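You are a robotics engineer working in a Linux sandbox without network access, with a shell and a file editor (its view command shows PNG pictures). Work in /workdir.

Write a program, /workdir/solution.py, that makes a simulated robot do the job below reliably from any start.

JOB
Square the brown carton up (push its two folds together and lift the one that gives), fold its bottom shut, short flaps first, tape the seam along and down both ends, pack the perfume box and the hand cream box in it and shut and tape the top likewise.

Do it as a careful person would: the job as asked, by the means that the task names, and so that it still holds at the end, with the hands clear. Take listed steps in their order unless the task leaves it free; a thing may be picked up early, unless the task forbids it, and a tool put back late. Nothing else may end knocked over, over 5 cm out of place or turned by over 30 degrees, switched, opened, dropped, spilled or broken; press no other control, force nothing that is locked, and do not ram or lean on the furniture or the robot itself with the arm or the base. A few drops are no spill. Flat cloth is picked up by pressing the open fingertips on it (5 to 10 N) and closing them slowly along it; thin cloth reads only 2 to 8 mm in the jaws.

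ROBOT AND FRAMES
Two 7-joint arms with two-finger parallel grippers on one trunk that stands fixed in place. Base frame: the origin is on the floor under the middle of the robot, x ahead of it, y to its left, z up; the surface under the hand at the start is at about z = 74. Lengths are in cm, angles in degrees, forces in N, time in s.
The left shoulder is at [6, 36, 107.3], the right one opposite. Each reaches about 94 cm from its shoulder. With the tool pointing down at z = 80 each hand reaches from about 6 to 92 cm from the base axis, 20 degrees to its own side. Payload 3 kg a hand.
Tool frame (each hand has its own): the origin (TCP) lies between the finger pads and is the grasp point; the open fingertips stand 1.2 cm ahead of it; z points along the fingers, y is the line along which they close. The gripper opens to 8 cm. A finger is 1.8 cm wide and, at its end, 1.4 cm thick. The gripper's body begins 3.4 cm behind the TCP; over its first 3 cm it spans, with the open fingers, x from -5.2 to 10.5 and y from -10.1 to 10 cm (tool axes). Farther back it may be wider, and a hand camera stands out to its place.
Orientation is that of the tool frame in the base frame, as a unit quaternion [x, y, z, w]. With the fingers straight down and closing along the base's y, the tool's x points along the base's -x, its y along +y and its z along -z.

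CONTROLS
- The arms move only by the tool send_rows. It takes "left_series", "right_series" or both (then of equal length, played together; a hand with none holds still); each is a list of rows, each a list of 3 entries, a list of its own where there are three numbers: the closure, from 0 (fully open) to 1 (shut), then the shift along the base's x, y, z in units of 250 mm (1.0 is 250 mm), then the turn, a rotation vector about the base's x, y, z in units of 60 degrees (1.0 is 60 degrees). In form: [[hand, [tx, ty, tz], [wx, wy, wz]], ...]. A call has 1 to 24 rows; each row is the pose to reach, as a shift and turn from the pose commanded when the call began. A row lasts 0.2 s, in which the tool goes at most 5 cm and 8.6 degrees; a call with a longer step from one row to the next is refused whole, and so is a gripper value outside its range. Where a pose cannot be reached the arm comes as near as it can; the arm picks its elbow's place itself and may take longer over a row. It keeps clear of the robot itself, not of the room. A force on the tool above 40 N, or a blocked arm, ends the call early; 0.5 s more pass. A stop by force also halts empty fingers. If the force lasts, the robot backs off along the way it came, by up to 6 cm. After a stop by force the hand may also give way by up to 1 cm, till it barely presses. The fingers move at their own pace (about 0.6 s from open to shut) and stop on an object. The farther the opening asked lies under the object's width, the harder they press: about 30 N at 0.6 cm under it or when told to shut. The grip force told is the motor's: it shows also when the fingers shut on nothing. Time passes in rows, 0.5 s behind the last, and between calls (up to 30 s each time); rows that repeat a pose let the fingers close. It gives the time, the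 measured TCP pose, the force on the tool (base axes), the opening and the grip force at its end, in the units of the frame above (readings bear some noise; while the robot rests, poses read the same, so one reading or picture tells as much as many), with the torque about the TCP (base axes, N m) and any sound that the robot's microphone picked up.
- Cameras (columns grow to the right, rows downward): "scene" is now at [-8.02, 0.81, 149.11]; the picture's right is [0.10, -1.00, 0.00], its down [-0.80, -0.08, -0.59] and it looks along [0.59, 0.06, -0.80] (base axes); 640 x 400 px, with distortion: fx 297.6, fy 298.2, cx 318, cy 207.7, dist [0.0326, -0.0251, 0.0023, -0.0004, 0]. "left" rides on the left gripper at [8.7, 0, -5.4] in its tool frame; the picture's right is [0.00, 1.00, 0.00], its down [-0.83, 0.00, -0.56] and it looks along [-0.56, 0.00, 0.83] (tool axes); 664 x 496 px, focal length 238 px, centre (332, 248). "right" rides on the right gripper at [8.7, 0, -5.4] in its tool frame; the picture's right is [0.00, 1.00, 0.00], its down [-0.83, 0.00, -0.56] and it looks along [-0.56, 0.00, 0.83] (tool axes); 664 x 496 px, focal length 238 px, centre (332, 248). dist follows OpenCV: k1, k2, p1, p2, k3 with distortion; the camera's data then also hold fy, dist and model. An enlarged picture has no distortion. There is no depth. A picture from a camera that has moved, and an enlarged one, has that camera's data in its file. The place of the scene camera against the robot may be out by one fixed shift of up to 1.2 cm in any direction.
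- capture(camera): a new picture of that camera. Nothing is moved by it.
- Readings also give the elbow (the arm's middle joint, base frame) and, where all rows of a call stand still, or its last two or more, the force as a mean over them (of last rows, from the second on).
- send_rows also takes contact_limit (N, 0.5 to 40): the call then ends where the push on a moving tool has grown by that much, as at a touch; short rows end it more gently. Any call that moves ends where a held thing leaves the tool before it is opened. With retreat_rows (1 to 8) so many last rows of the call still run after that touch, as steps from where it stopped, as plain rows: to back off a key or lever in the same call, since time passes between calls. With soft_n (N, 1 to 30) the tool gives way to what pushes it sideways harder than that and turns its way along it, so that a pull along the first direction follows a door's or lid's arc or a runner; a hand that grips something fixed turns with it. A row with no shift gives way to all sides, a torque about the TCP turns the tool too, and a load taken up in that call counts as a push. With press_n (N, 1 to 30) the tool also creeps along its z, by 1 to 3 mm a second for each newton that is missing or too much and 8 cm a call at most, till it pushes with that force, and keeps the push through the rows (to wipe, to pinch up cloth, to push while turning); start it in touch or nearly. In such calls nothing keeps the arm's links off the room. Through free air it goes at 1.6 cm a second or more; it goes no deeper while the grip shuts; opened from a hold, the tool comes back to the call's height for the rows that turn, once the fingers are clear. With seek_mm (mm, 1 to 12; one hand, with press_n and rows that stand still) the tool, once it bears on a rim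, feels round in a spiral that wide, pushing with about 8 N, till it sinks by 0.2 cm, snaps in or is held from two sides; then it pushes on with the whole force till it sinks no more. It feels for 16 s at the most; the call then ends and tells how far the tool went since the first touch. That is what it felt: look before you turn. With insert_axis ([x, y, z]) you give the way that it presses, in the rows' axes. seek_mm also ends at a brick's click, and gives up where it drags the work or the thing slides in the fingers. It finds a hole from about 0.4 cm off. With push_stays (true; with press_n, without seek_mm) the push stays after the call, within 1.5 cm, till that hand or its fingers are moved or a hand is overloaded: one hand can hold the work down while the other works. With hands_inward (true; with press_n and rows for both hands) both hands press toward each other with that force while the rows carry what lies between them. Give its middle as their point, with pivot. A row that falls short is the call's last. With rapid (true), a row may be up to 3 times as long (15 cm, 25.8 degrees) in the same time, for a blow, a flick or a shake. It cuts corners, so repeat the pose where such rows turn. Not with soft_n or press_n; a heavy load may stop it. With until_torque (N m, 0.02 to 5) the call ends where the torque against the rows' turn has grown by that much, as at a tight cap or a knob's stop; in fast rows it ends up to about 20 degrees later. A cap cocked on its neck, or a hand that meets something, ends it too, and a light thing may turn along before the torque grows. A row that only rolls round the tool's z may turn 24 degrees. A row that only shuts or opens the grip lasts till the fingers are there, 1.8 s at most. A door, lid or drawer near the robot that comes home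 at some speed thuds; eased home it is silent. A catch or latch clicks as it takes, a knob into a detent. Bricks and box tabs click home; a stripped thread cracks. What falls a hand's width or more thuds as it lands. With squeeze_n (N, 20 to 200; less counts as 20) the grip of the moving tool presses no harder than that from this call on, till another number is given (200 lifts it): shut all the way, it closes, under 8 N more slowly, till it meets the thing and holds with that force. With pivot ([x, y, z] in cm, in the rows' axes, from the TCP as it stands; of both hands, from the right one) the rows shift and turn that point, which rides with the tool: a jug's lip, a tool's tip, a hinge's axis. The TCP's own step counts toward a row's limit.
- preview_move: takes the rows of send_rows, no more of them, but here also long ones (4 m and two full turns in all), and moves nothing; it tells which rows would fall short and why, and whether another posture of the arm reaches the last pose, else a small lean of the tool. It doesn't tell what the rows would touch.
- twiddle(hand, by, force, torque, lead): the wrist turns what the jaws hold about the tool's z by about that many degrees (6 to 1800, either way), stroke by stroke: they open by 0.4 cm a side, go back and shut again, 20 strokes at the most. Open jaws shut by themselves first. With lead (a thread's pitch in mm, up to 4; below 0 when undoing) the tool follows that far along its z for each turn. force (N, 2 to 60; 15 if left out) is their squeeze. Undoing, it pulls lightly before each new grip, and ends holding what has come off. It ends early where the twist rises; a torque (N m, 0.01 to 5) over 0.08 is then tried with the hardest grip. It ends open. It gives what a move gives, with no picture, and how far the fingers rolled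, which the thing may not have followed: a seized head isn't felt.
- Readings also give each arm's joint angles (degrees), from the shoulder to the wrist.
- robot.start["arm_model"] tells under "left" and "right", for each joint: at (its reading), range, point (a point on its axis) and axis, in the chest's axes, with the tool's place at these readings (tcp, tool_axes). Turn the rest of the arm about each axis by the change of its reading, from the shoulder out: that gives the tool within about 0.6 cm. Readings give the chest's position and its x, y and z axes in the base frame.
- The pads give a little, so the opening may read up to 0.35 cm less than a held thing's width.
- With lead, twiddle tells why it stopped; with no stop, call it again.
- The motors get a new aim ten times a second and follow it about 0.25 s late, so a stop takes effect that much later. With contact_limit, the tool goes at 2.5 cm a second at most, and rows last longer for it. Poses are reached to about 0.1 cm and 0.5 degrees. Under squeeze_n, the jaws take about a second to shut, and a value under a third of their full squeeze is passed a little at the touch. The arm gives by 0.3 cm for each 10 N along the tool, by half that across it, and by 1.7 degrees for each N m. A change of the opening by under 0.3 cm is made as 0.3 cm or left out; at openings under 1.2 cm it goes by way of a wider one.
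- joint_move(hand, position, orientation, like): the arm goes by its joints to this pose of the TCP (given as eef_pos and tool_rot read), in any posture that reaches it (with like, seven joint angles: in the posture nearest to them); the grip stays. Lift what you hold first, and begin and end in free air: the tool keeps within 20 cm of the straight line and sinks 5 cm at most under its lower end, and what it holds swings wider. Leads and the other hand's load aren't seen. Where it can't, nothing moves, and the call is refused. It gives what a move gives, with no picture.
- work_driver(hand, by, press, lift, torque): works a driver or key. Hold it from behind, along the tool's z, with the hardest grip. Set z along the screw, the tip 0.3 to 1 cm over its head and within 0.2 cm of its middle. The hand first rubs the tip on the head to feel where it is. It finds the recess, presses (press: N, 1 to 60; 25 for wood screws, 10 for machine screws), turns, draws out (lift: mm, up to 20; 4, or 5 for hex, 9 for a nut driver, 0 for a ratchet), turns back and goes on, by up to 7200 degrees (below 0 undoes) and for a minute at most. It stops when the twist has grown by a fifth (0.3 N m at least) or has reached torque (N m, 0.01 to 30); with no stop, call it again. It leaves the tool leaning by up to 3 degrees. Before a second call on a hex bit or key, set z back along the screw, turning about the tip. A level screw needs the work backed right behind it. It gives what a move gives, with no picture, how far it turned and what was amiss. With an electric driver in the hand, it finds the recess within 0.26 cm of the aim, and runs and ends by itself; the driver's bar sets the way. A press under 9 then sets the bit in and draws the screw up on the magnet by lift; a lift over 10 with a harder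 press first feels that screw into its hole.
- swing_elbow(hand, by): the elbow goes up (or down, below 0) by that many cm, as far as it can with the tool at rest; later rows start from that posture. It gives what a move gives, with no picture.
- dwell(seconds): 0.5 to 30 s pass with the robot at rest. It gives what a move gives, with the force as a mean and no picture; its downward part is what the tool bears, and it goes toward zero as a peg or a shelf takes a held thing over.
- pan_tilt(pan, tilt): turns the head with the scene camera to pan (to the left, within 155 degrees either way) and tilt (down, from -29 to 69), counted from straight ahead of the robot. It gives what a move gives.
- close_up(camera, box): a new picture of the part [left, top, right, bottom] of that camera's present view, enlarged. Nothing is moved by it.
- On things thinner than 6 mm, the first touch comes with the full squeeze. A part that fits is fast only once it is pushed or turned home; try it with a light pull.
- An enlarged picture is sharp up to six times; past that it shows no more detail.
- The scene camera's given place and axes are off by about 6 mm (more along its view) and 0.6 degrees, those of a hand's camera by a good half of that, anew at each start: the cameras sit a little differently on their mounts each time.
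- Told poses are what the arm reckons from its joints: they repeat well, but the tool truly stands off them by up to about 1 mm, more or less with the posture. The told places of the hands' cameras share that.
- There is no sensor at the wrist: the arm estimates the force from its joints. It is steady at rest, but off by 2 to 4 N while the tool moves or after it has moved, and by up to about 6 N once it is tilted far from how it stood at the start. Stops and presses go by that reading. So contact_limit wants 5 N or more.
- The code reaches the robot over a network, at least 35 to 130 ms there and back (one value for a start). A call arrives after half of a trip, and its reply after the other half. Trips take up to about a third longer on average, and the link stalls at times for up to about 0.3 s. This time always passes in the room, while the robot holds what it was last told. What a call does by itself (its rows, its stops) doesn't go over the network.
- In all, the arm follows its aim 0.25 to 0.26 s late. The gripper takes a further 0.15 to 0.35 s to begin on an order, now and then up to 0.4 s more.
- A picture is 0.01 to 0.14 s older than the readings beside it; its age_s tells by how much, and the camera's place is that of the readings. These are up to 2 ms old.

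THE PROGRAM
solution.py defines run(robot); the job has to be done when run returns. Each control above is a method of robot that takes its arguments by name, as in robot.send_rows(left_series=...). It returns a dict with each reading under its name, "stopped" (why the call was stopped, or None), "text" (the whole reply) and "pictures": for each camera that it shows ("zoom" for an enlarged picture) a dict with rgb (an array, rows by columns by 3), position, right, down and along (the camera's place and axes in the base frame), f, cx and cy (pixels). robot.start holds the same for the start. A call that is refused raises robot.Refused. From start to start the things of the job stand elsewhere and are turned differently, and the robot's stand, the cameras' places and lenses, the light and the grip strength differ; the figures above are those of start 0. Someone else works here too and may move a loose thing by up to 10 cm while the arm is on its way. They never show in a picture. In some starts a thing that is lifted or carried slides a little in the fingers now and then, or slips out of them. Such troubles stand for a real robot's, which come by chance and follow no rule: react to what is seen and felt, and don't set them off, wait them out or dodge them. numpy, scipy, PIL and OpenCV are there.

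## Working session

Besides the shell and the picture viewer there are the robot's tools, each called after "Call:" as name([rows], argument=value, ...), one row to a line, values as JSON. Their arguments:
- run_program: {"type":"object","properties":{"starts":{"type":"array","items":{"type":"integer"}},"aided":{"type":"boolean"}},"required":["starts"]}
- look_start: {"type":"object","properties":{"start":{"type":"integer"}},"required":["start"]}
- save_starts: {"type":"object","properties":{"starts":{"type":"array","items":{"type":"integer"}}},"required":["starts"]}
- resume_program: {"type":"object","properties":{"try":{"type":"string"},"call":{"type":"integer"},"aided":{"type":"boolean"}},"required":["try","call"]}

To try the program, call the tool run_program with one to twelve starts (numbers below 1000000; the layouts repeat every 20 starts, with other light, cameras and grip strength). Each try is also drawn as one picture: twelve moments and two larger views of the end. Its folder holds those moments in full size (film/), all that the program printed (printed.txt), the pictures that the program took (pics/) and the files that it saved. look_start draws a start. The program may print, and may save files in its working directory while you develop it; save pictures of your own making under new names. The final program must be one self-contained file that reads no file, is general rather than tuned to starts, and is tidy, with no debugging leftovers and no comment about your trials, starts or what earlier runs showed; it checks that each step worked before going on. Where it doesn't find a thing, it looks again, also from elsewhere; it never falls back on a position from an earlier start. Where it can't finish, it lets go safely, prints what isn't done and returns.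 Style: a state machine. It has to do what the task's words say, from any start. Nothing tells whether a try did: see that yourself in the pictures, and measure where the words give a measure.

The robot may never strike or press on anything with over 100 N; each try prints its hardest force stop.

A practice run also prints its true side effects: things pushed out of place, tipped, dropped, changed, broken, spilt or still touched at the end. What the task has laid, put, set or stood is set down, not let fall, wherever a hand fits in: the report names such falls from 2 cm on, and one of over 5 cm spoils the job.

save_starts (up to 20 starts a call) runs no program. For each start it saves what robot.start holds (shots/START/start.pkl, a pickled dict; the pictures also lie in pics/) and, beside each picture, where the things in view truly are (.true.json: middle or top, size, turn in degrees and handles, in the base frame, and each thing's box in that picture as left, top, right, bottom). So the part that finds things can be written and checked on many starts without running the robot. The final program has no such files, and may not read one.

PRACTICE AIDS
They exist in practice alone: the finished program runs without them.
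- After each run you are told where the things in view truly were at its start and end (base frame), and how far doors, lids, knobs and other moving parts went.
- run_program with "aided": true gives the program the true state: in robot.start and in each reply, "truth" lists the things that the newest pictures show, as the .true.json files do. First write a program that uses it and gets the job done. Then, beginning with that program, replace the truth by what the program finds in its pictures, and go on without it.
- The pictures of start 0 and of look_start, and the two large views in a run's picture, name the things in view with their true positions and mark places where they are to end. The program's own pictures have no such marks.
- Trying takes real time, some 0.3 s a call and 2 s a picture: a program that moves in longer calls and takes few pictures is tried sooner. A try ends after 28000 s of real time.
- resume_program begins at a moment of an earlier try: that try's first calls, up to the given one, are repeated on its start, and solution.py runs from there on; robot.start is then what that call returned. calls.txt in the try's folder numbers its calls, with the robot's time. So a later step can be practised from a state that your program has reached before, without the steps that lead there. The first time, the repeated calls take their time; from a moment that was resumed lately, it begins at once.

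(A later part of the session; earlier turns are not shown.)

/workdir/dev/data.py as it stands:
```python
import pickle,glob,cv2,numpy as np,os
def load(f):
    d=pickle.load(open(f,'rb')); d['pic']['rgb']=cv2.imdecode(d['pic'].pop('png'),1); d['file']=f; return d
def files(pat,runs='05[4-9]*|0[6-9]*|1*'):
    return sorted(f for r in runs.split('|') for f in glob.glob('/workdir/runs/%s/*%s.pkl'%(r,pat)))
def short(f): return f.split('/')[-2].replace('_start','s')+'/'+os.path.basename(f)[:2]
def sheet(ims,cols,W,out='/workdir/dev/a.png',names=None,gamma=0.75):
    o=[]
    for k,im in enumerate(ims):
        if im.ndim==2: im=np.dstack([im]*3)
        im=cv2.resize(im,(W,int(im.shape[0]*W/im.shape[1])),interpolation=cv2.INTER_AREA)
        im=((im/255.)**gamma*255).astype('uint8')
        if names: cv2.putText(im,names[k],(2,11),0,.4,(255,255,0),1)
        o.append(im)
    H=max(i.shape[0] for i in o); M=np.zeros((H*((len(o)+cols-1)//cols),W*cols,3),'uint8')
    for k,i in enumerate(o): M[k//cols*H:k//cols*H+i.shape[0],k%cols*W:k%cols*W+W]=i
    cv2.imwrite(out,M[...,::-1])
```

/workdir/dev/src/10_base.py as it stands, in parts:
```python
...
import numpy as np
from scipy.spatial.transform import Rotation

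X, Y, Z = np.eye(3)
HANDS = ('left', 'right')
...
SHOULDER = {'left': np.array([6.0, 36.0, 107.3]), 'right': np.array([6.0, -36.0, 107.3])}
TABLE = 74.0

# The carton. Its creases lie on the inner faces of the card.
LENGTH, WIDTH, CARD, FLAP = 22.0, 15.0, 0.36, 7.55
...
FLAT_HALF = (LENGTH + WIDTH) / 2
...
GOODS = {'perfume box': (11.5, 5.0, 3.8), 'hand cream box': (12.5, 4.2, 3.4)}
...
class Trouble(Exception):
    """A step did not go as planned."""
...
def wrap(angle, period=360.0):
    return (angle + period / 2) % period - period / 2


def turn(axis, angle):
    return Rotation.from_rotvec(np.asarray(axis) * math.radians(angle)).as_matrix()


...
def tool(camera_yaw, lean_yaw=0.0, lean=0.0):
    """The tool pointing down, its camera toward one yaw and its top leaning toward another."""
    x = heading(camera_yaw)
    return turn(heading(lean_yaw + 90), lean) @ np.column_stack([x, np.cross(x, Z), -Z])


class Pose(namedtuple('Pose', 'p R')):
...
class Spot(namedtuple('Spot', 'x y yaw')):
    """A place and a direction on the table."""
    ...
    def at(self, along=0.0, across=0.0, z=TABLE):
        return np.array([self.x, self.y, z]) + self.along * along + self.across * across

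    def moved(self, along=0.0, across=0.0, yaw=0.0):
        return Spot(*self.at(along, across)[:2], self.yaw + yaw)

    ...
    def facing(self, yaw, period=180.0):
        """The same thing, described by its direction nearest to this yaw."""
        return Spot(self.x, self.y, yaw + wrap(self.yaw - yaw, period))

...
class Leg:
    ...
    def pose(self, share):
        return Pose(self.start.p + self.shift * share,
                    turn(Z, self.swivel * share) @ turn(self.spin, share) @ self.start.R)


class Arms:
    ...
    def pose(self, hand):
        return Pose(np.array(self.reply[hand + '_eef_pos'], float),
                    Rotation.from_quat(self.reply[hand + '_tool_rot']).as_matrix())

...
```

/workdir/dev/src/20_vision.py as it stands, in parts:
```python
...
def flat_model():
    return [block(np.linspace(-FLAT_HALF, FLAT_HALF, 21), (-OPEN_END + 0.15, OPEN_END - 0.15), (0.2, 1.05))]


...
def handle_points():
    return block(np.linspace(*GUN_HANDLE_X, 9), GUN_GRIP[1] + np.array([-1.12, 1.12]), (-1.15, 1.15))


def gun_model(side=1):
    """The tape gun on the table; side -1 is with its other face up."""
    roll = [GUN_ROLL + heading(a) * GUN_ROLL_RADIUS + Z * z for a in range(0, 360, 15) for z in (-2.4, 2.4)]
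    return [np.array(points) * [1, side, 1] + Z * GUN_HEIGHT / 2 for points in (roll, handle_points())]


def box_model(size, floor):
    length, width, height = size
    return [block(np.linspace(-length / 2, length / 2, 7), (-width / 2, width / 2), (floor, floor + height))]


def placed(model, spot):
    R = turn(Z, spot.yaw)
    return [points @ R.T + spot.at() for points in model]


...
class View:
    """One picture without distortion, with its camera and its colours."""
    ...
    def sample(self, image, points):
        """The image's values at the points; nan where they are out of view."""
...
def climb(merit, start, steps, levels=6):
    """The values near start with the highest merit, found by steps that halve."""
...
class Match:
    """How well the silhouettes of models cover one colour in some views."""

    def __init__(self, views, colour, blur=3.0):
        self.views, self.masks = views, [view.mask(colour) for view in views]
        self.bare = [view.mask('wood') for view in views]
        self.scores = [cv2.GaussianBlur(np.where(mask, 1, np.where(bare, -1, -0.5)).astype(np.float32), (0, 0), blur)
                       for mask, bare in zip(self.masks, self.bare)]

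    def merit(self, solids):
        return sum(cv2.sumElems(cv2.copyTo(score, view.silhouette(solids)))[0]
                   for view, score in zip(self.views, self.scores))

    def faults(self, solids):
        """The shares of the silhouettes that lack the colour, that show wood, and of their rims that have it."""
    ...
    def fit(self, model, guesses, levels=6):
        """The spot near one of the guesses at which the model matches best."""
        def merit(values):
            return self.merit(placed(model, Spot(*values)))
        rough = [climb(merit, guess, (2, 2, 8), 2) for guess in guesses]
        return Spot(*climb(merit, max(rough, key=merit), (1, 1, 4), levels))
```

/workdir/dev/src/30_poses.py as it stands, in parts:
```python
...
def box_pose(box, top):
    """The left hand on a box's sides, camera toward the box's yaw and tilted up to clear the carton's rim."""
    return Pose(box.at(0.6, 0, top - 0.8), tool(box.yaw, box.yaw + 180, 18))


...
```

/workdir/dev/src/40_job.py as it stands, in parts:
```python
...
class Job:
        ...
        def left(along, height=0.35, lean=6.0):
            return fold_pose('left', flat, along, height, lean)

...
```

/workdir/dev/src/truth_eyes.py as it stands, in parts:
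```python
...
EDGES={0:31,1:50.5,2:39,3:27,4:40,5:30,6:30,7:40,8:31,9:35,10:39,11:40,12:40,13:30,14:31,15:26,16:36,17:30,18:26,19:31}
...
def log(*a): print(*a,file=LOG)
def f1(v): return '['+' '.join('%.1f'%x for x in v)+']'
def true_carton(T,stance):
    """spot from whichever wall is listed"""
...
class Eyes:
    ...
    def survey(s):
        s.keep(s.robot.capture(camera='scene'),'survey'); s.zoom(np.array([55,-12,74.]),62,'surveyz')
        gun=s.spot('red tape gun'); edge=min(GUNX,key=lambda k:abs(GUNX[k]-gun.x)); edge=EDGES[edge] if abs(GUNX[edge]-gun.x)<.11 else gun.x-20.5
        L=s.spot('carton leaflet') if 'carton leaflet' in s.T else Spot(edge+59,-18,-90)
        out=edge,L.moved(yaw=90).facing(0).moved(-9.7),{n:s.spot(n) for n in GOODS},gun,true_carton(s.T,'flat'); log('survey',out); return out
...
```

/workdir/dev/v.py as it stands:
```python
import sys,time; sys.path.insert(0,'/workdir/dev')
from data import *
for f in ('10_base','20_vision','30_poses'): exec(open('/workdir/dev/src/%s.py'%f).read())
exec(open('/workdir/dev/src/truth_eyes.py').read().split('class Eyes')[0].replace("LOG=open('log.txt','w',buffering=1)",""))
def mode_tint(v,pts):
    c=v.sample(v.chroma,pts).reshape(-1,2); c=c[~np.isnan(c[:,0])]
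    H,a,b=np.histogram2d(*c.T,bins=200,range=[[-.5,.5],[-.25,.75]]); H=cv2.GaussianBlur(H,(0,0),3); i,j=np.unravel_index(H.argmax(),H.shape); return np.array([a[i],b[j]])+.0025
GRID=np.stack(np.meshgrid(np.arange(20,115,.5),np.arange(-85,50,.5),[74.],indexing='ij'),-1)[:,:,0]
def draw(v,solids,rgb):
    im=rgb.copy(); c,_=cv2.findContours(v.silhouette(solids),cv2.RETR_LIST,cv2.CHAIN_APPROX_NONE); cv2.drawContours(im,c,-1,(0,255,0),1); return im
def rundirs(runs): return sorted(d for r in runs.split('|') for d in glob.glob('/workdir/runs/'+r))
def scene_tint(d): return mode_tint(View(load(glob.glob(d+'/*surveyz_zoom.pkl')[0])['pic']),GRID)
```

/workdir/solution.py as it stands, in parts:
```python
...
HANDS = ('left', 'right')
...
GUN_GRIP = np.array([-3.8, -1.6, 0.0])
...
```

View /workdir/dev/a.png

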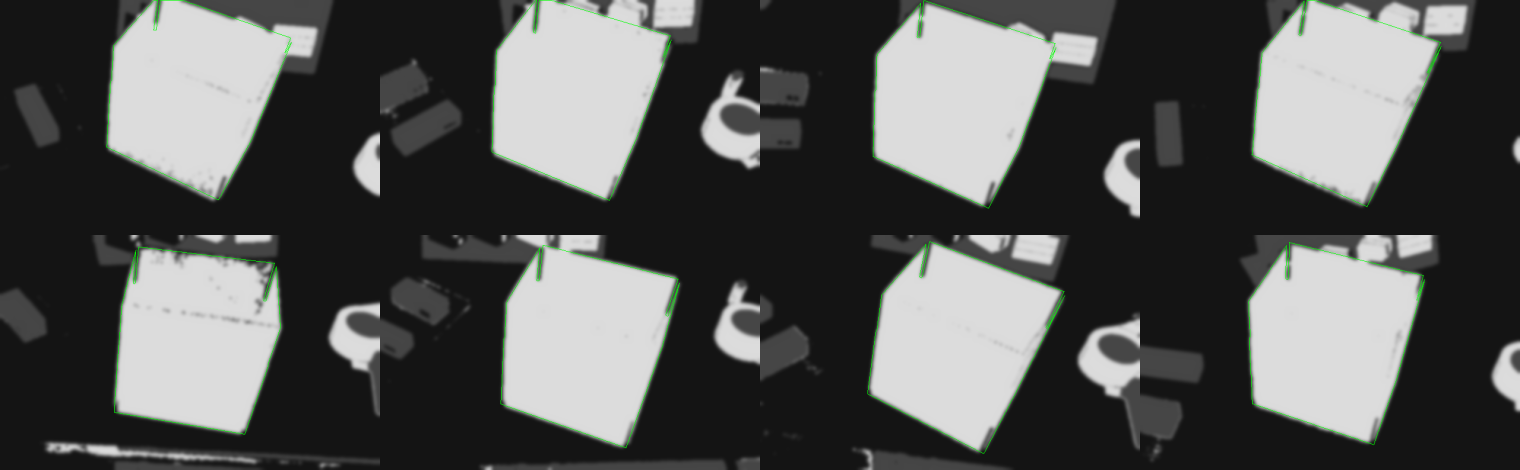

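```bash
cd /workdir; python3 - <<'E'
V='/workdir/dev/src/20_vision.py'
s=open(V).read()
s=s.replace('''        self.scores = [cv2.GaussianBlur(np.where(mask, 1, np.where(bare, -1, -0.5)).astype(np.float32), (0, 0), blur)
''','''        self.scores = [np.where(mask, 1, np.where(bare, -1, -0.5)).astype(np.float32)
''').replace(", blur=3.0):","):")
s+='''

# ---------------------------------------------------------------- reading the table

CELL = 0.5
PLAN = np.stack(np.meshgrid(np.arange(15, 130, CELL), np.arange(-95, 55, CELL), [TABLE], indexing='ij'), -1)[:, :, 0]


def commonest_tint(view):
    """The colour of the bare table: the commonest one on its plane."""
    chroma = view.sample(view.chroma, PLAN[40:180, 40:-30]).reshape(-1, 2)
    counts, reds, yellows = np.histogram2d(*chroma[~np.isnan(chroma[:, 0])].T, 200, [(-0.4, 0.6), (-0.25, 0.75)])
    red, yellow = np.unravel_index(cv2.GaussianBlur(counts, (0, 0), 3).argmax(), counts.shape)
    return np.array([reds[red:red + 2].mean(), yellows[yellow:yellow + 2].mean()])


def patches(view, colour, height=0.0, within=True):
    """The connected patches of a colour on the table's plan, the largest first."""
    mask = ((view.sample(view.mask(colour), PLAN + Z * height) == 1) & within).astype(np.uint8)
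    count, labels, stats, _ = cv2.connectedComponentsWithStats(cv2.morphologyEx(mask, cv2.MORPH_OPEN, np.ones((3, 3))))
    return [labels == label for label in 1 + np.argsort(-stats[1:, cv2.CC_STAT_AREA])[:3]]


def table_top(view):
    """The cells of the plan that the table covers."""
    bare = patches(view, 'wood')
    if not bare:
        raise Trouble('the table is not in view')
    hull = cv2.convexHull(cv2.findNonZero(bare[0].astype(np.uint8)))
    return cv2.fillConvexPoly(np.zeros(PLAN.shape[:2], np.uint8), hull, 1) > 0


def near_edge(view, top):
    """How far ahead the table top begins; its outline in the view includes the front face."""
    middle = np.abs(PLAN[0, :, 1] + 10) < 25
    outline_x = np.median(PLAN[top[:, middle].argmax(0), 0, 0])
    x, _, z = view.position
    return x + (outline_x - x) * (z - TABLE + TABLE_THICKNESS) / (z - TABLE)


def leaflet_foot(view, top, edge):
    """The middle of the standing leaflet's front edge, facing away from the robot."""
    found = patches(view, 'paper', within=top & (PLAN[..., 0] > edge + 30) & (np.abs(PLAN[..., 1] + 15) < 38))
    if not found:
        return None
    columns = np.flatnonzero(found[0].any(0))
    foot = PLAN[found[0].argmax(0)[columns], columns]
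    foot = foot[len(foot) // 4:-len(foot) // 4]
    slope, offset = theilslopes(foot[:, 0], foot[:, 1], method='joint')[:2]
    y = foot[:, 1].mean()
    return Spot(offset + slope * y, y, -math.degrees(math.atan(slope)))


def slot_contrast(view, flat):
    """How clearly the slots between the flaps show where they lie if the short wall is on the left."""
    lines = np.array([[flat.at(WIDTH - FLAT_HALF + along, across, TABLE + 1.0)
                       for across in np.r_[-11.5:-5.5:0.25, 5.5:11.5:0.25]] for along in np.arange(-1.5, 1.6, 0.1)])
    light = np.nan_to_num(view.sample(view.light, lines)).mean(1)
    return np.median(light) - light.min()
'''
open(V,'w').write(s)
B='/workdir/dev/src/10_base.py'
s=open(B).read(); s=s.replace("TABLE = 74.0\n","TABLE, TABLE_THICKNESS = 74.0, 3.0\n").replace("import Rotation\n","import Rotation\nfrom scipy.stats import theilslopes\n"); open(B,'w').write(s)
E
cat >> dev/v.py <<'E'
import json
def shot(k):
    s=pickle.load(open('/workdir/shots/%d/start.pkl'%k,'rb')); p=dict(s['pictures']['scene']); K=np.array([[p['f'],0,p['cx']],[0,p['fy'],p['cy']],[0,0,1]]); K2=K.copy(); K2[1,1]=p['f']
    p['rgb']=cv2.undistort(p['rgb'],K,np.array(p['dist']),None,K2); T={}
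    for f in glob.glob('/workdir/shots/%d/pics/*.true.json'%k):
        d=json.load(open(f)); T.update({t['name']:t for t in (d if isinstance(d,list) else d['things'])})
    return p,s,T
E
cat > /tmp/a.py <<'E'
exec(open('/workdir/dev/v.py').read())
ims=[]
items=[(rd[-10:],int(rd.split('start')[1]),load(glob.glob(rd+'/*surveyz_zoom.pkl')[0])['pic']) for rd in rundirs('060*|059_start15|058_start14|054_start3')]+[('shot%d'%k,k,shot(k)[0]) for k in range(20)]
def find(v,top,model,colour,h,yaws):
    m=Match([v],colour); g=[(*PLAN[p].mean(0)[:2],y) for p in patches(v,colour,h,top) for y in yaws]
    s=m.fit(model,g); return s,m.faults(placed(model,s))
for nm,k,p in items:
    T=shot(k)[2]; v=View(p); v.tint=commonest_tint(v); top=table_top(v); e=near_edge(v,top); L=leaflet_foot(v,top,e); t0=time.time()
    s,fa=find(v,top,flat_model(),'card',1,range(0,180,30)); t=true_carton(T,'flat'); s=s.facing(t.yaw); sh=t.at()-s.at()
    o='%s e%.1f L%s flat%s %.2f %.2f %.2f sl %.2f/%.2f'%(nm,e+sh[0]-EDGES[k],L and f1([L.x-EDGES[k],L.y,L.yaw]),f1(np.array(s)-t),*fa,slot_contrast(v,s),slot_contrast(v,s.moved(yaw=180)))
    sol=placed(flat_model(),s)
    g,fa=find(v,top,gun_model(),'gun',3,range(0,360,30)); sol+=placed(gun_model(),g); t=T.get('red tape gun'); o+=' gun%s %.2f %.2f %.2f'%(t and f1([*(g.at()+sh-t['centre'])[:2],wrap(g.yaw-t['yaw'])]),*fa)
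    for n,sz in GOODS.items():
        try:
            g,fa=find(v,top,box_model(sz,.5),n,3,range(0,180,45)); t=T[n]; o+=' %s%s %.2f %.2f %.2f'%(n[0],f1([*(g.at()+sh-t['centre'])[:2],wrap(g.yaw-t['yaw'],180)]),*fa); sol+=placed(box_model(sz,.5),g)
        except ValueError: o+=' %s none'%n[0]
    print(o.replace('0.','.').replace('_start','s'))
print(time.time()-t0)
E
python3 /tmp/a.py
```

```text
054s3 e-2.3 L[69.0 -19.0 -.0] flat[1.6 1.0 1.0] .02 .02 .03 sl .40/.00 gun[.7 -.3 1.0] .10 .00 .05 p[-.1 .5 .4] .04 .00 .02 h[.6 .6 .1] .16 .00 .01
58s14 e-2.9 L[54.3 -27.5 3.9] flat[1.9 -.2 1.2] .01 .00 .10 sl .36/.01 gun[.2 -.4 .9] .09 .00 .04 p[.8 .8 3.4] .12 .01 .01 h[.4 .6 2.0] .15 .00 .00
59s15 e-.7 L[68.8 -25.2 -1.3] flat[.5 -.3 -.4] .02 .02 .02 sl .51/.01 gun[.6 -.3 1.1] .10 .00 .08 p[-.3 .2 .2] .16 .00 .00 h[-.4 .3 2.1] .20 .00 .00
060s0 e-3.3 L[52.8 -26.8 7.9] flat[.7 -.6 .1] .01 .01 .05 sl .63/.01 gun[.1 -.1 .5] .09 .00 .05 p[.4 1.0 2.0] .10 .02 .00 h[.7 .7 .6] .09 .00 .00
060s1 e-11.2 L[53.9 -19.2 8.7] flat[1.0 .4 .4] .02 .01 .04 sl .41/.01 gun[.7 -.4 .5] .12 .00 .14 p[.5 .7 -.8] .09 .01 .00 h[.7 1.2 -1.5] .16 .00 .01
060s2 e-5.3 L[52.8 -14.2 -6.1] flat[-.7 -1.9 .0] .02 .01 .03 sl .40/.01 gun[.0 -.4 .6] .09 .00 .04 p[.5 .3 1.0] .16 .03 .00 h[.5 .7 -1.8] .21 .00 .00
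060s4 e-6.0 L[69.1 -23.0 -11.3] flat[-.9 .1 -.9] .02 .02 .01 sl .40/.00 gun[.2 -.2 .4] .12 .00 .05 p[.2 -.1 -1.0] .09 .01 .00 h[.2 .2 3.0] .17 .01 .00
060s5 e-1.7 L[52.6 -22.8 19.5] flat[-.5 .1 1.1] .02 .02 .02 sl .49/.01 gun[.4 -.2 .0] .13 .00 .08 p[-.2 .1 1.6] .09 .01 .00 h[-.2 .2 -.5] .15 .00 .00
060s6 e-2.2 L[52.7 -28.5 6.7] flat[.0 -.6 1.4] .02 .01 .04 sl .25/.01 gun[.7 -.4 .8] .09 .00 .07 p[-.2 .4 .6] .15 .02 .00 h[-.0 .2 .0] .18 .00 .00
shot0 e-3.3 L[53.2 -26.8 8.1] flat[.7 -.4 .2] .02 .01 .01 sl .29/.03 gun[.3 -.2 .6] .13 .00 .03 p[.6 .9 1.8] .11 .01 .01 h[.9 .6 .5] .11 .00 .01
shot1 e-11.4 L[54.9 -23.2 6.3] flat[1.1 .5 .6] .03 .02 .01 sl .13/.01 gun[.4 -.5 -.6] .18 .00 .08 p[.2 .6 .0] .13 .01 .02 h[.3 .9 -1.9] .15 .00 .01
shot2 e-4.9 L[53.5 -11.2 -6.3] flat[-.6 -1.8 .5] .03 .02 .01 sl .13/.01 gun[.1 -.5 .5] .16 .00 .03 p[.5 .2 -4.0] .19 .03 .01 h[.4 .3 -1.2] .27 .01 .01
shot3 e-2.5 L[69.0 -2.8 -4.1] flat[1.8 1.0 1.0] .02 .02 .02 sl .26/.00 gun[.9 -.2 .8] .13 .00 .03 p[.1 .7 -.1] .03 .00 .04 h[.1 .5 -2.2] .19 .00 .01
shot4 e-6.3 L[5.7 -24.5 -7.6] flat[-.6 .2 -1.0] .04 .03 .01 sl .13/.01 gun[.0 -.3 -.4] .19 .00 .04 p[.4 -.2 .9] .12 .01 .01 h[.0 .3 4.5] .19 .01 .01
shot5 e-1.7 L[53.9 -25.2 21.2] flat[-.5 .3 1.0] .03 .02 .01 sl .27/.03 gun[.5 -.4 .0] .17 .00 .09 p[-.1 -.0 -.6] .11 .01 .00 h[.0 .3 .0] .18 .00 .00
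shot6 e-1.7 L[53.9 -28.2 8.7] flat[.1 -.5 .2] .04 .03 .03 sl .14/.02 gun[.8 -.6 -.1] .14 .00 .06 p[.3 .5 2.0] .16 .03 .02 h[-.0 .1 .2] .22 .00 .00
shot7 e-6.2 L[4.6 -19.5 7.1] flat[.2 1.8 1.5] .13 .06 .00 sl .22/.12 gunNone .15 .00 .07 p[-.0 -.1 .9] .09 .01 .01 h[.2 .2 2.1] .21 .00 .01
shot8 e-3.2 L[7.1 -18.5 -1.3] flat[.5 .5 1.5] .04 .04 .00 sl .28/.02 gunNone .13 .00 .04 p[.3 .2 -.2] .07 .01 .01 h[.5 .5 .0] .09 .00 .01
shot9 e-3.9 L[71.4 -9.8 -4.4] flat[.4 -1.0 1.0] .02 .01 .02 sl .15/.00 gun[.5 -.5 -.5] .17 .00 .07 p[.1 .3 7.0] .18 .02 .01 h[.1 .3 1.2] .23 .00 .00
shot10 e-5.3 L[53.3 -24.8 1.6] flat[-.6 -.5 1.1] .05 .04 .00 sl .20/.01 gun[.4 -.1 -.4] .17 .00 .06 p[-.1 .0 .0] .14 .00 .00 h[.4 .3 .1] .21 .00 .00
shot11 e-6.2 L[49.0 -23.8 -15.8] flat[.3 -.2 .9] .03 .02 .02 sl .15/.01 gun[.4 -.7 .0] .20 .00 .09 p[.1 .9 6.5] .15 .02 .01 h[.1 .6 6.9] .23 .01 .01
shot12 e-6.7 L[53.1 -25.8 12.8] flat[.3 .9 2.0] .06 .06 .00 sl .11/.02 gun[.5 .4 1.4] .18 .00 .02 p[-.1 .1 6.2] .16 .04 .01 h[-.2 .0 2.0] .23 .01 .00
shot13 e-1.7 L[52.6 -26.5 -2.0] flat[-.4 .4 .4] .02 .02 .00 sl .30/.04 gun[.3 -.3 -.1] .13 .00 .06 p[.4 .2 -1.2] .10 .00 .00 h[.4 .1 3.8] .15 .01 .00
shot14 e-3.2 L[54.8 -27.5 4.4] flat[2.1 -.3 1.6] .01 .01 .07 sl .18/.00 gun[-.1 -.4 .5] .11 .00 .04 p[.7 .9 3.5] .12 .01 .01 h[.1 .8 3.5] .17 .00 .00
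shot15 e-.9 L[51.6 -25.2 -7.4] flat[.7 -.2 .0] .03 .03 .00 sl .23/.09 gun[.4 -.5 .0] .16 .00 .06 p[.1 .2 7.0] .15 .02 .00 h[-.4 .2 2.2] .23 .00 .00
shot16 e-5.3 L[52.6 -19.5 -3.6] flat[.8 .7 .0] .03 .03 .01 sl .19/.03 gun[.8 -.1 -.2] .18 .00 .06 p[.1 .1 2.0] .08 .01 .00 h[.2 -.1 -2.1] .16 .00 .01
shot17 e-1.8 L[69.0 -21.2 -11.1] flat[.2 .4 -.1] .05 .05 .01 sl .14/.01 gun[.2 .1 -.1] .17 .00 .05 p[.1 .2 -1.5] .12 .01 .00 h[.5 .4 -2.0] .15 .01 .01
shot18 e-1.1 L[52.0 -3.2 -.0] flat[.4 .4 -.5] .03 .03 .01 sl .19/.01 gun[.4 -.3 -.8] .18 .00 .07 p[.9 .4 .2] .10 .00 .01 h[1.1 .2 -3.9] .20 .00 .01
shot19 e-3.6 L[53.4 -29.8 -18.4] flat[2.1 -.2 1.2] .02 .01 .02 sl .20/.03 gunNone .15 .00 .10 p[-.2 .6 1.1] .11 .00 .01 h[.2 .5 -3.9] .18 .00 .01
2.3277132511138916
```

```bash
cd /workdir; cat > /tmp/a.py <<'E'
exec(open('/workdir/dev/v.py').read())
ims=[]
for rd in rundirs('060_start1|060_start4|060_start5|054_start3'):
    p=load(glob.glob(rd+'/*surveyz_zoom.pkl')[0])['pic']; v=View(p); v.tint=commonest_tint(v)
    a=np.nan_to_num(v.sample(p['rgb'],PLAN)).astype('uint8'); k=int(rd.split('start')[1])
    m=np.dstack([np.nan_to_num(v.sample(v.mask(c),PLAN))*255 for c in('paper','wood','card')]).astype('uint8')
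    for im in(a,m):
        im=im.copy(); im[int((EDGES[k]-15)*2),::4]=(255,255,0); im[int((EDGES[k]+49-15)*2),::4]=(255,255,0); ims.append(im[::-1,::-1])
sheet(ims,4,380)
E
python3 /tmp/a.py
```

```text
(no output)
```

View /workdir/dev/a.png

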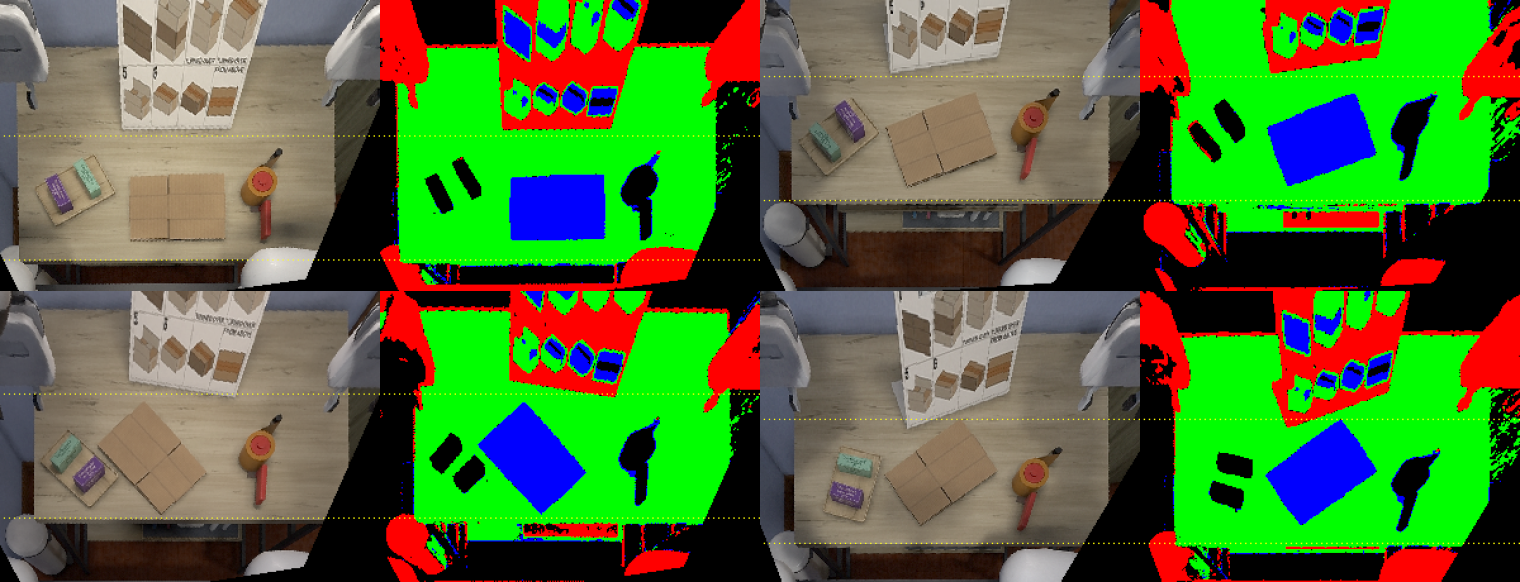

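```bash
cd /workdir; python3 - <<'E'
V='/workdir/dev/src/20_vision.py'
s=open(V).read()
a=s.index("def patches("); b=s.index("def leaflet_foot")
s=s[:a]+'''def patches(view, colour, height=0.0, within=True, gap=1):
    """The largest connected patches of a colour on the table's plan, across gaps of so many cells."""
    mask = ((view.sample(view.mask(colour), PLAN + Z * height) == 1) & within).astype(np.uint8)
    for operation, size in ((cv2.MORPH_CLOSE, gap), (cv2.MORPH_OPEN, 3)):
        mask = cv2.morphologyEx(mask, operation, np.ones((size, size)))
    _, labels, stats, _ = cv2.connectedComponentsWithStats(mask)
    return [labels == label for label in 1 + np.argsort(-stats[1:, cv2.CC_STAT_AREA])[:3]]


def table_top(view):
    """How far ahead the table top begins, and the cells of the plan that it covers."""
    wood = patches(view, 'wood')
    if not wood:
        raise Trouble('the table is not in view')
    strip = PLAN[:, np.abs(PLAN[0, :, 1]) < 36]
    covered = (view.sample(view.mask('wood') | view.mask('card'), strip) == 1).mean(1) > 0.6
    front = strip[np.convolve(covered, np.ones(12), 'valid').argmax(), 0, 0]
    x, _, z = view.position
    edge = x + (front - x) * (z - TABLE + TABLE_THICKNESS) / (z - TABLE)
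    hull = cv2.convexHull(cv2.findNonZero(wood[0].astype(np.uint8)))
    return edge, (cv2.fillConvexPoly(np.zeros(PLAN.shape[:2], np.uint8), hull, 1) > 0) & (PLAN[..., 0] > edge - 1)


'''+s[b:]
s=s.replace("(np.abs(PLAN[..., 1] + 15) < 38))","(np.abs(PLAN[..., 1] + 15) < 38), gap=9)")
open(V,'w').write(s)
E
cat > /tmp/a.py <<'E'
exec(open('/workdir/dev/v.py').read())
items=[(rd[-10:],int(rd.split('start')[1]),load(glob.glob(rd+'/*surveyz_zoom.pkl')[0])['pic']) for rd in rundirs('060*|059_start15|058_start14|054_start3')]+[('shot%d'%k,k,shot(k)[0]) for k in range(20)]
o=[]
for nm,k,p in items:
    T=shot(k)[2]; v=View(p); v.tint=commonest_tint(v); t=true_carton(T,'flat'); s=Match([v],'card').fit(flat_model(),[t]); v.position=v.position+t.at()-s.at()
    e,top=table_top(v); L=leaflet_foot(v,top,e)
    o.append('%s %d e%.1f L%s'%(nm.replace('_start','s'),EDGES[k],e-EDGES[k],L and f1([L.x-EDGES[k],L.y,L.yaw])))
print('\n'.join(' | '.join(o[i:i+3]) for i in range(0,len(o),3)))
E
python3 /tmp/a.py
```

```text
054s3 27 e-2.2 L[67.0 -20.0 -0.0] | 58s14 31 e-0.5 L[52.2 -27.5 4.5] | 59s15 26 e-1.2 L[67.9 -24.8 -9.9]
060s0 31 e-0.5 L[52.2 -26.8 8.1] | 060s1 50 e-2.9 L[53.0 -19.8 9.0] | 060s2 39 e1.8 L[53.5 -12.8 -5.7]
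060s4 40 e0.8 L[51.3 -23.0 -8.9] | 060s5 30 e0.9 L[53.0 -22.8 19.5] | 060s6 30 e0.5 L[52.6 -27.8 6.0]
shot0 31 e-0.5 L[52.5 -26.8 7.6] | shot1 50 e-2.9 L[53.7 -23.8 4.8] | shot2 39 e1.3 L[53.9 -9.8 -6.0]
shot3 27 e-2.7 L[50.0 -21.8 -0.0] | shot4 40 e0.8 L[51.2 -24.8 -8.1] | shot5 30 e0.4 L[54.2 -25.2 20.3]
shot6 30 e-2.1 L[53.6 -27.8 8.1] | shot7 40 e0.3 L[39.7 -20.2 5.5] | shot8 31 e-0.5 L[69.0 -19.0 -0.0]
shot9 35 e0.7 L[70.2 -17.8 -1.5] | shot10 39 e1.8 L[54.1 -24.5 10.5] | shot11 40 e0.3 L[48.6 -24.2 -15.6]
shot12 40 e0.3 L[52.4 -26.2 12.5] | shot13 30 e0.9 L[52.7 -26.5 1.3] | shot14 31 e-1.0 L[52.4 -27.5 4.6]
shot15 26 e-1.2 L[50.7 -24.8 -7.4] | shot16 36 e-0.3 L[69.9 -20.2 -4.4] | shot17 30 e0.5 L[51.4 -20.2 -5.2]
shot18 26 e-0.7 L[51.0 -30.5 -0.0] | shot19 31 e-1.0 L[51.1 -29.8 -18.4]
```

```bash
cd /workdir; python3 - <<'E'
V='/workdir/dev/src/20_vision.py'
s=open(V).read()
a=s.index("    front = strip["); b=s.index("    hull = cv2.convexHull(cv2.findNonZero(wood")
s=s[:a]+'''    first = np.convolve(covered, np.ones(12), 'valid').argmax()
    light = np.median(np.nan_to_num(view.sample(view.light, strip[first:first + 16])), 1)
    edge = strip[first + 1 + np.argmax(light[2:] - light[:-2]), 0, 0]
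'''+s[b:]
s=s.replace('"""How far ahead the table top begins, and the cells of the plan that it covers."""','"""How far ahead the table top begins, past its dark front face, and the plan\'s cells that it covers."""')
s=s.replace("within=top & (PLAN[..., 0] > edge + 30) & (np.abs(PLAN[..., 1] + 15) < 38), gap=9)","within=top & np.all(np.abs(PLAN - [edge + 52, -15, TABLE]) < [15, 38, 1], -1), gap=9)")
open(V,'w').write(s)
B='/workdir/dev/src/10_base.py'
s=open(B).read(); s=s.replace("TABLE, TABLE_THICKNESS = 74.0, 3.0\n","TABLE = 74.0\n"); open(B,'w').write(s)
E
python3 /tmp/a.py
```

```text
054s3 27 e-2.0 L[50.0 -16.8 -0.0] | 58s14 31 e-1.0 L[52.1 -24.8 4.5] | 59s15 26 e-2.0 L[51.1 -20.0 -7.1]
060s0 31 e-0.5 L[51.7 -23.2 7.6] | 060s1 50 e-2.5 L[52.7 -17.8 9.2] | 060s2 39 e1.0 L[53.9 -9.2 -5.7]
060s4 40 e0.5 L[52.0 -18.0 -8.5] | 060s5 30 e0.5 L[52.3 -20.8 19.1] | 060s6 30 e-0.5 L[52.4 -26.2 6.2]
shot0 31 e-1.5 L[52.0 -23.2 8.1] | shot1 50 e-2.5 L[53.7 -23.8 4.8] | shot2 39 e0.0 L[53.9 -9.8 -6.0]
shot3 27 e-3.5 L[50.0 -16.2 -0.0] | shot4 40 e0.0 L[51.2 -24.8 -8.1] | shot5 30 e-0.5 L[52.6 -20.8 21.8]
shot6 30 e-1.0 L[53.3 -26.0 7.5] | shot7 40 e0.0 L[39.3 -20.8 2.6] | shot8 31 e-1.0 L[52.0 -16.2 -0.0]
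shot9 35 e0.0 L[53.0 -6.2 -0.0] | shot10 39 e1.5 L[53.0 -18.2 12.2] | shot11 40 e0.0 L[48.2 -24.5 -15.4]
shot12 40 e0.0 L[52.4 -26.2 12.5] | shot13 30 e0.5 L[52.5 -26.8 -0.0] | shot14 31 e-2.0 L[52.2 -25.0 4.8]
shot15 26 e-2.0 L[51.4 -20.2 -5.7] | shot16 36 e-1.0 L[52.0 -16.8 -0.0] | shot17 30 e-0.5 L[51.8 -17.2 -4.1]
shot18 26 e-1.5 L[51.0 -30.2 -0.0] | shot19 31 e-2.0 L[51.9 -27.2 -18.4]
```

```bash
cd /workdir; cat >> dev/v.py <<'E'
def hand_tint(rd,h): return commonest_tint(View(shot(int(rd.split('start')[1]))[1]['pictures'][h]))
def tints(rd):
    o={h:hand_tint(rd,h) for h in HANDS}; o['zoom']=scene_tint(rd); return o
E
cat > /tmp/a.py <<'E'
exec(open('/workdir/dev/v.py').read())
F=lambda e,fa:('[%.2f %.2f %.1f|%.2f %.2f %.2f]'%(*e,*fa)).replace('0.','.')
for rd in rundirs('060*|059_start15|058_start14|054_start3'):
    tn=tints(rd); print(rd[-11:],{k:v.round(2).tolist() for k,v in tn.items()}); o=[]; T={}
    V=lambda d:View(d['pic'],tn[d['cam']])
    for f,g in zip(sorted(glob.glob(rd+'/*flat_left.pkl')),sorted(glob.glob(rd+'/*flat_right.pkl'))):
        a,b=load(f),load(g); t=true_carton({**a['truth'],**b['truth']},'flat')
        if not t: continue
        m=Match([V(a),V(b)],'card'); s=m.fit(flat_model(),[t.moved(1.5,-1,4)]); o.append(F(np.array(s)-t,m.faults(placed(flat_model(),s))))
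    print('  flat',' '.join(o[:2]+o[-1:])); o=[]
    for f in sorted(glob.glob(rd+'/*_gun_right.pkl'))[::2]:
        a=load(f); t=a['truth'].get('red tape gun')
        if not t: continue
        t=Spot(*t['centre'][:2],t['yaw']); m=Match([V(a)],'gun'); s=m.fit(gun_model(),[t.moved(1,-1,4)]); e=s.at()-t.at(); o.append(F([e@t.along,e@t.across,s.yaw-t.yaw],m.faults(placed(gun_model(),s))))
    for f in sorted(glob.glob(rd+'/*box_left.pkl')):
        a=load(f); n=a['name']; t=a['truth'].get(n)
        if not t: continue
        t=Spot(*t['centre'][:2],t['yaw']).facing(a['guess'][2]); m=Match([V(a)],n); mod=box_model(GOODS[n],.5); s=m.fit(mod,[t.moved(1,-1,4)]); e=s.at()-t.at(); o.append(n[0]+F([e@t.along,e@t.across,s.yaw-t.yaw],m.faults(placed(mod,s))))
    print('  gun',' '.join(o))
E
python3 /tmp/a.py
```

```text
/054_start3 {'left': [0.13, 0.28], 'right': [0.11, 0.26], 'zoom': [0.11, 0.26]}
  flat [-.25 .03 .0|.08 .04 .15] [-.31 -.06 -.2|.09 .04 .15] [-.19 .31 1.0|.08 .03 .12]
  gun [-.12 .28 .4|.14 .02 .11] [-.09 .16 .1|.14 .02 .12] p[.01 .39 .4|.08 .00 .05] h[.05 .45 -.5|.15 .00 .05]
058_start14 {'left': [0.04, 0.13], 'right': [0.07, 0.17], 'zoom': [0.05, 0.14]}
  flat [.26 .15 .4|.12 .04 .08] [.03 -.14 -.4|.10 .04 .10] [-.10 .11 .2|.08 .02 .11]
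  gun [.10 -.19 .6|.12 .01 .08] [.05 -.24 .1|.12 .02 .08] p[.04 -.02 -.1|.09 .01 .09] h[.10 -.03 -.5|.01 .00 .11]
059_start15 {'left': [0.05, 0.16], 'right': [0.02, 0.19], 'zoom': [-0.01, 0.17]}
  flat [.46 -.17 -.4|.09 .03 .08] [.07 -.42 .0|.10 .04 .06] [.12 .25 .1|.09 .03 .13]
  gun [-.08 -.38 .2|.11 .01 .08] [-.10 -.34 .4|.10 .01 .08] p[-.21 .10 -.2|.30 .02 .02] h[-.16 .12 .4|.11 .00 .01]
/060_start0 {'left': [0.08, 0.24], 'right': [0.09, 0.24], 'zoom': [0.11, 0.23]}
  flat [-.34 -.20 -.4|.09 .03 .22] [-.36 .21 .0|.09 .03 .19] [-.33 .37 .2|.08 .02 .21]
  gun [.08 -.08 .4|.10 .01 .12] [.04 -.10 .4|.10 .01 .11] p[.27 .46 1.0|.15 .01 .06] h[.29 .41 .2|.13 .00 .05]
/060_start1 {'left': [0.09, 0.21], 'right': [0.12, 0.25], 'zoom': [0.11, 0.23]}
  flat [.17 .12 -.1|.12 .06 .05] [-.01 .12 .8|.11 .05 .06] [-.13 -.03 -.2|.08 .01 .16]
  gun [.39 -.31 .4|.11 .03 .10]
/060_start2 {'left': [0.09, 0.21], 'right': [0.16, 0.22], 'zoom': [0.13, 0.26]}
  flat [.15 .02 -.1|.12 .07 .05] [.04 -.03 -.9|.12 .07 .07] [-.24 -.13 -.9|.08 .03 .07]
  gun [.37 -.06 1.1|.13 .02 .07] [.38 -.11 .9|.14 .02 .07] p[-.47 -.24 -.9|.14 .00 .03] h[-.41 -.14 .0|.12 .00 .01]
/060_start4 {'left': [0.09, 0.21], 'right': [0.1, 0.22], 'zoom': [0.13, 0.23]}
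  flat [.28 .29 -.1|.12 .05 .03] [.08 .02 .5|.11 .04 .03] [-.08 .15 -.1|.08 .02 .16]
  gun [.12 -.09 .6|.11 .01 .10] [.13 -.15 .2|.11 .02 .08] p[.12 -.07 -.2|.07 .02 .01] h[.10 -.12 -.2|.05 .01 .01]
/060_start5 {'left': [0.07, 0.19], 'right': [0.12, 0.21], 'zoom': [0.11, 0.21]}
  flat [.01 .26 .0|.12 .05 .07] [.29 .17 -.4|.12 .06 .05] [.01 .01 -.5|.07 .01 .14]
  gun [.43 -.26 1.2|.11 .01 .11]
/060_start6 {'left': [0.1, 0.22], 'right': [0.12, 0.28], 'zoom': [0.12, 0.28]}
  flat [.07 .20 1.2|.09 .03 .13] [.10 .26 1.1|.10 .03 .10] [-.37 -.05 -.5|.07 .01 .16]
  gun [.32 -.47 .1|.11 .01 .10] [.41 -.41 .5|.11 .01 .11] p[-.01 .27 -1.1|.06 .00 .12] h[.02 .33 -1.2|.07 .00 .11]
```

```bash
cd /workdir; grep -h " top l" runs/05[89]*/log.txt runs/060*/log.txt | sed -E 's/.*ROLLER//' | awk '{printf "%s ",$3}'; echo; cat > /tmp/a.py <<'E'
exec(open('/workdir/dev/v.py').read())
ims=[]
def held(points,pose,hold): return (points-hold.p)@hold.R@pose.R.T+pose.p
for rd in rundirs('060*|059_start15|058_start14|058_start4|054_start4'):
    tn=tints(rd); o=[]
    for f in sorted(glob.glob(rd+'/*heldgun_right.pkl'))[:4]:
        a=load(f); v=View(a['pic'],tn['right']); m=Match([v],'handle'); P=Pose(*a['poses']['right'])
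        H=lambda q:Pose(GUN_GRIP+[q[0],0,q[1]],turn(Y,q[2])@tool(180))
        sol=lambda q:[held(handle_points()+Y*q[3],P,H(q))]
        t0=time.time(); q=climb(lambda q:m.merit(sol(q)),[0,0,0,0],(.4,.4,4,.2),5); t=a['truth'].get('red tape gun')
        o.append(('%s[%.2f %.2f %.1f %.2f|%.2f %.2f]'%(a.get('tag','x')[:3],*q,*m.faults(sol(q))[::2])).replace('0.','.')+(f1(P.R.T@(t['centre']-P.p))+str(t['tilt']) if t else ''))
        if len(ims)<4 or '054' in rd: ims.append(draw(v,sol(q),a['pic']['rgb']))
    print(rd[-11:],' '.join(o))
print(time.time()-t0)
for rd in rundirs('060*|059_start15|058_start14'):
    tn=tints(rd); o=[]
    for f in sorted(glob.glob(rd+'/*held_left.pkl')):
        a=load(f); n=a['name']; v=View(a['pic'],tn['left']); m=Match([v],n); P=Pose(*a['poses']['left']); L,W,Hh=GOODS[n]
        nominal=box_pose(Spot(0,0,0),Hh)
        sol=lambda q:[held(box_model(GOODS[n],0)[0],P,Pose(nominal.p+[q[0],q[3],q[1]],turn(Y,q[2])@nominal.R))]
        q=climb(lambda q:m.merit(sol(q)),[0,0,0,0],(.4,.4,4,.2),5)
        o.append(('%s[%.2f %.2f %.1f %.2f|%.2f %.2f]'%(n[0],*q,*m.faults(sol(q))[::2])).replace('0.','.'))
        if 'start0' in rd or '15' in rd: ims.append(draw(v,sol(q),a['pic']['rgb']))
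    print(rd[-11:],' '.join(o))
sheet(ims[:12],4,340)
E
python3 /tmp/a.py
```

```text
1.37 1.28 1.29 0.64 1.19 1.28 1.39 1.21 0.63 1.20 1.11 1.05 1.22 1.23 
/054_start4 
058_start14 gri[-1.15 .65 -1.5 -.15|.02 .02][-3.9 1.7 -0.0]0 rai[-.75 .53 -.8 -.12|.03 .04][-3.9 1.7 -0.1]89 rea[-1.83 .43 .0 -.13|.02 .02][-4.0 1.7 -0.1]89 bac[-.60 .40 .0 -.04|.04 .04][-4.0 1.7 -0.1]89
/058_start4 gri[-.58 .23 -.2 -.16|.01 .01][-3.8 1.6 -0.0]0 rai[-1.58 .78 -6.5 -.14|.03 .05][-3.8 1.7 0.2]92 rea[-1.88 .18 -2.2 -.11|.03 .01][-3.8 1.7 0.1]91
059_start15 gri[-.38 .30 -.5 -.33|.03 .01][-3.9 1.7 0.0]0 rai[.78 .35 -1.5 -.29|.03 .04][-3.9 1.7 0.0]90 rea[-.15 .25 -.5 -.25|.03 .04][-3.9 1.7 0.1]90 bac[1.20 .20 .0 -.25|.04 .04][-4.2 1.7 -0.0]89
/060_start0 gri[.33 .15 -1.5 .06|.01 .02][-3.8 1.8 -0.0]0 rai[.62 .05 -1.5 .05|.03 .05][-3.9 1.7 -0.0]90 rea[-1.52 -.15 -.5 .09|.03 .01][-4.0 1.8 -0.1]90 bac[-1.15 .38 -4.2 .16|.03 .06][-4.1 1.8 -0.1]90
/060_start1 gri[-.27 .35 .2 -.35|.03 .02][-3.8 1.7 0.0]0 rai[.22 -.05 3.2 -.33|.03 .04][-3.8 1.7 0.1]89
/060_start2 gri[-1.03 1.00 -1.0 -.11|.02 .03][-3.8 1.6 0.1]0 rai[.48 .65 1.2 -.20|.03 .03][-3.8 1.7 0.1]90 rea[-1.82 .78 .2 -.21|.02 .02][-3.8 1.7 0.1]89 bac[.23 .68 .2 -.10|.04 .05][-3.8 1.7 0.2]90
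/060_start4 gri[-.82 .30 -.5 -.13|.01 .01][-3.8 1.7 -0.0]0 rai[-1.57 .70 -5.5 -.10|.03 .05][-3.8 1.7 0.2]91 rea[-1.88 .23 -2.0 -.12|.03 .02][-3.8 1.7 0.1]91 bac[.15 .25 -1.8 -.06|.05 .04][-4.0 1.6 0.1]91
/060_start5 gri[-.23 .45 -1.2 -.34|.04 .03][-3.7 1.7 -0.0]0 rai[-.08 .25 -.2 -.31|.03 .04][-3.8 1.7 -0.1]90 rea[-1.90 .30 -.5 -.33|.02 .03][-3.8 1.7 -0.1]90
/060_start6 gri[-.60 .33 -1.2 -.36|.03 .01][-3.8 1.7 -0.0]0 rai[-1.00 .40 -4.8 -.36|.03 .04][-3.8 1.8 0.1]92 rea[-2.00 .18 -2.8 -.38|.03 .03][-3.7 1.7 0.2]92 bac[-.80 .40 -4.0 -.36|.03 .05][-3.9 1.7 0.2]92
0.18052172660827637
058_start14 p[.25 .00 8.0 .04|.21 .13] h[.60 .25 11.5 .08|.11 .15]
059_start15 p[.50 .12 7.8 -.20|.19 .14] h[.72 .43 9.5 -.19|.12 .13]
/060_start0 p[-.10 -.13 4.2 -.31|.18 .12] h[.23 .13 8.8 -.31|.11 .12]
/060_start1 
/060_start2 p[.45 -.20 -.5 .29|.19 .07] h[.75 .12 5.8 .33|.08 .13]
/060_start4 p[.50 .50 11.8 .06|.17 .15] h[1.00 .80 15.5 .11|.07 .20]
/060_start5 
/060_start6 p[.03 -.38 4.2 -.18|.20 .10] h[.30 .00 6.0 -.13|.11 .08]
```

View /workdir/dev/a.png

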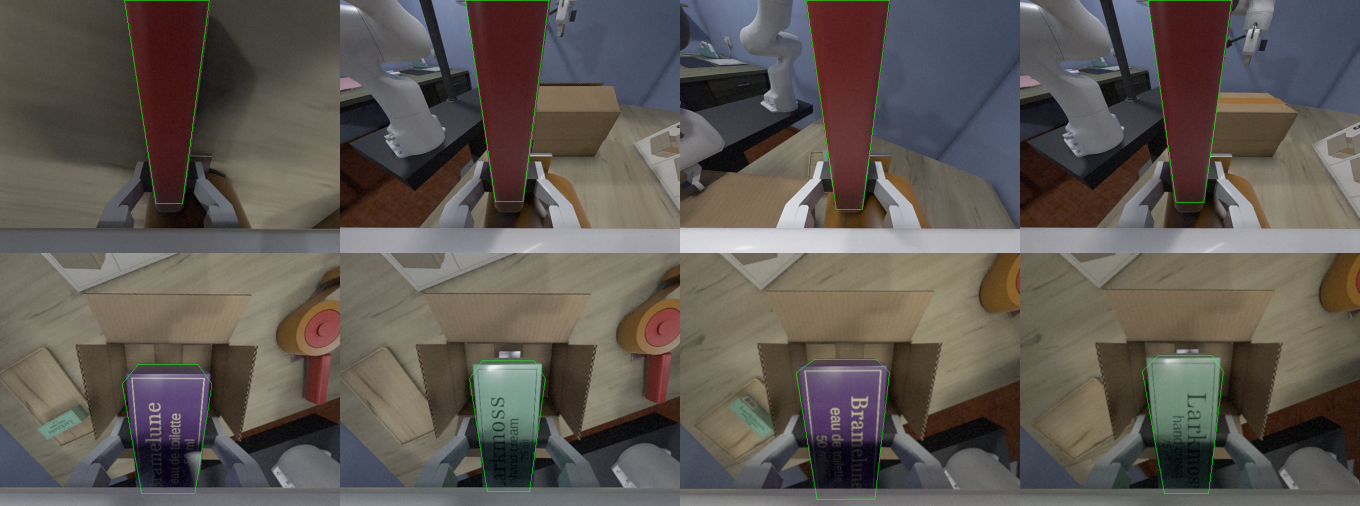

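```bash
cd /workdir; python3 - <<'E'
import glob,re,numpy as np
for f in sorted(glob.glob('runs/05[4-9]*/log.txt')+glob.glob('runs/06*/log.txt')):
    o=[]
    for l in open(f):
        m=re.match(r'(flat|gun|perfume box|hand cream box|CARTON [a-z ]+).*?\[([-\d. ]+)\] true \[([-\d. ]+)\]',l)
        if m:
            a,b=[np.array(x.split(),float) for x in m.group(2,3)]; d=b-a; d[2]=(d[2]+90)%180-90
            if np.hypot(*d[:2])>0.7 or abs(d[2])>3: o.append('%s%s'%(m.group(1).replace('CARTON','C'),d.round(1)))
    if o: print(f[5:-8],' '.join(o))
E
```

```text
054_start14 C bottom up taped [ 0.5 -0.4 -4.8] C upright [8.6 2.3 0.1]
054_start4 C lying [-0.4 -0.6  0. ] C bottom up [-0.7 -0.4  0.4] C bottom up taped [-1.   3.5 17.4]
058_start1 C lying [-0.4 -1.   0. ]
059_start1 C lying [-0.3 -1.   0. ]
060_start1 C lying [-0.1 -0.8  0. ] C bottom up [-1.8 -0.6  2.4]
060_start2 flat[ 1.  -0.2  4. ]
060_start6 C lying [-0.4 -0.6  0. ]
```

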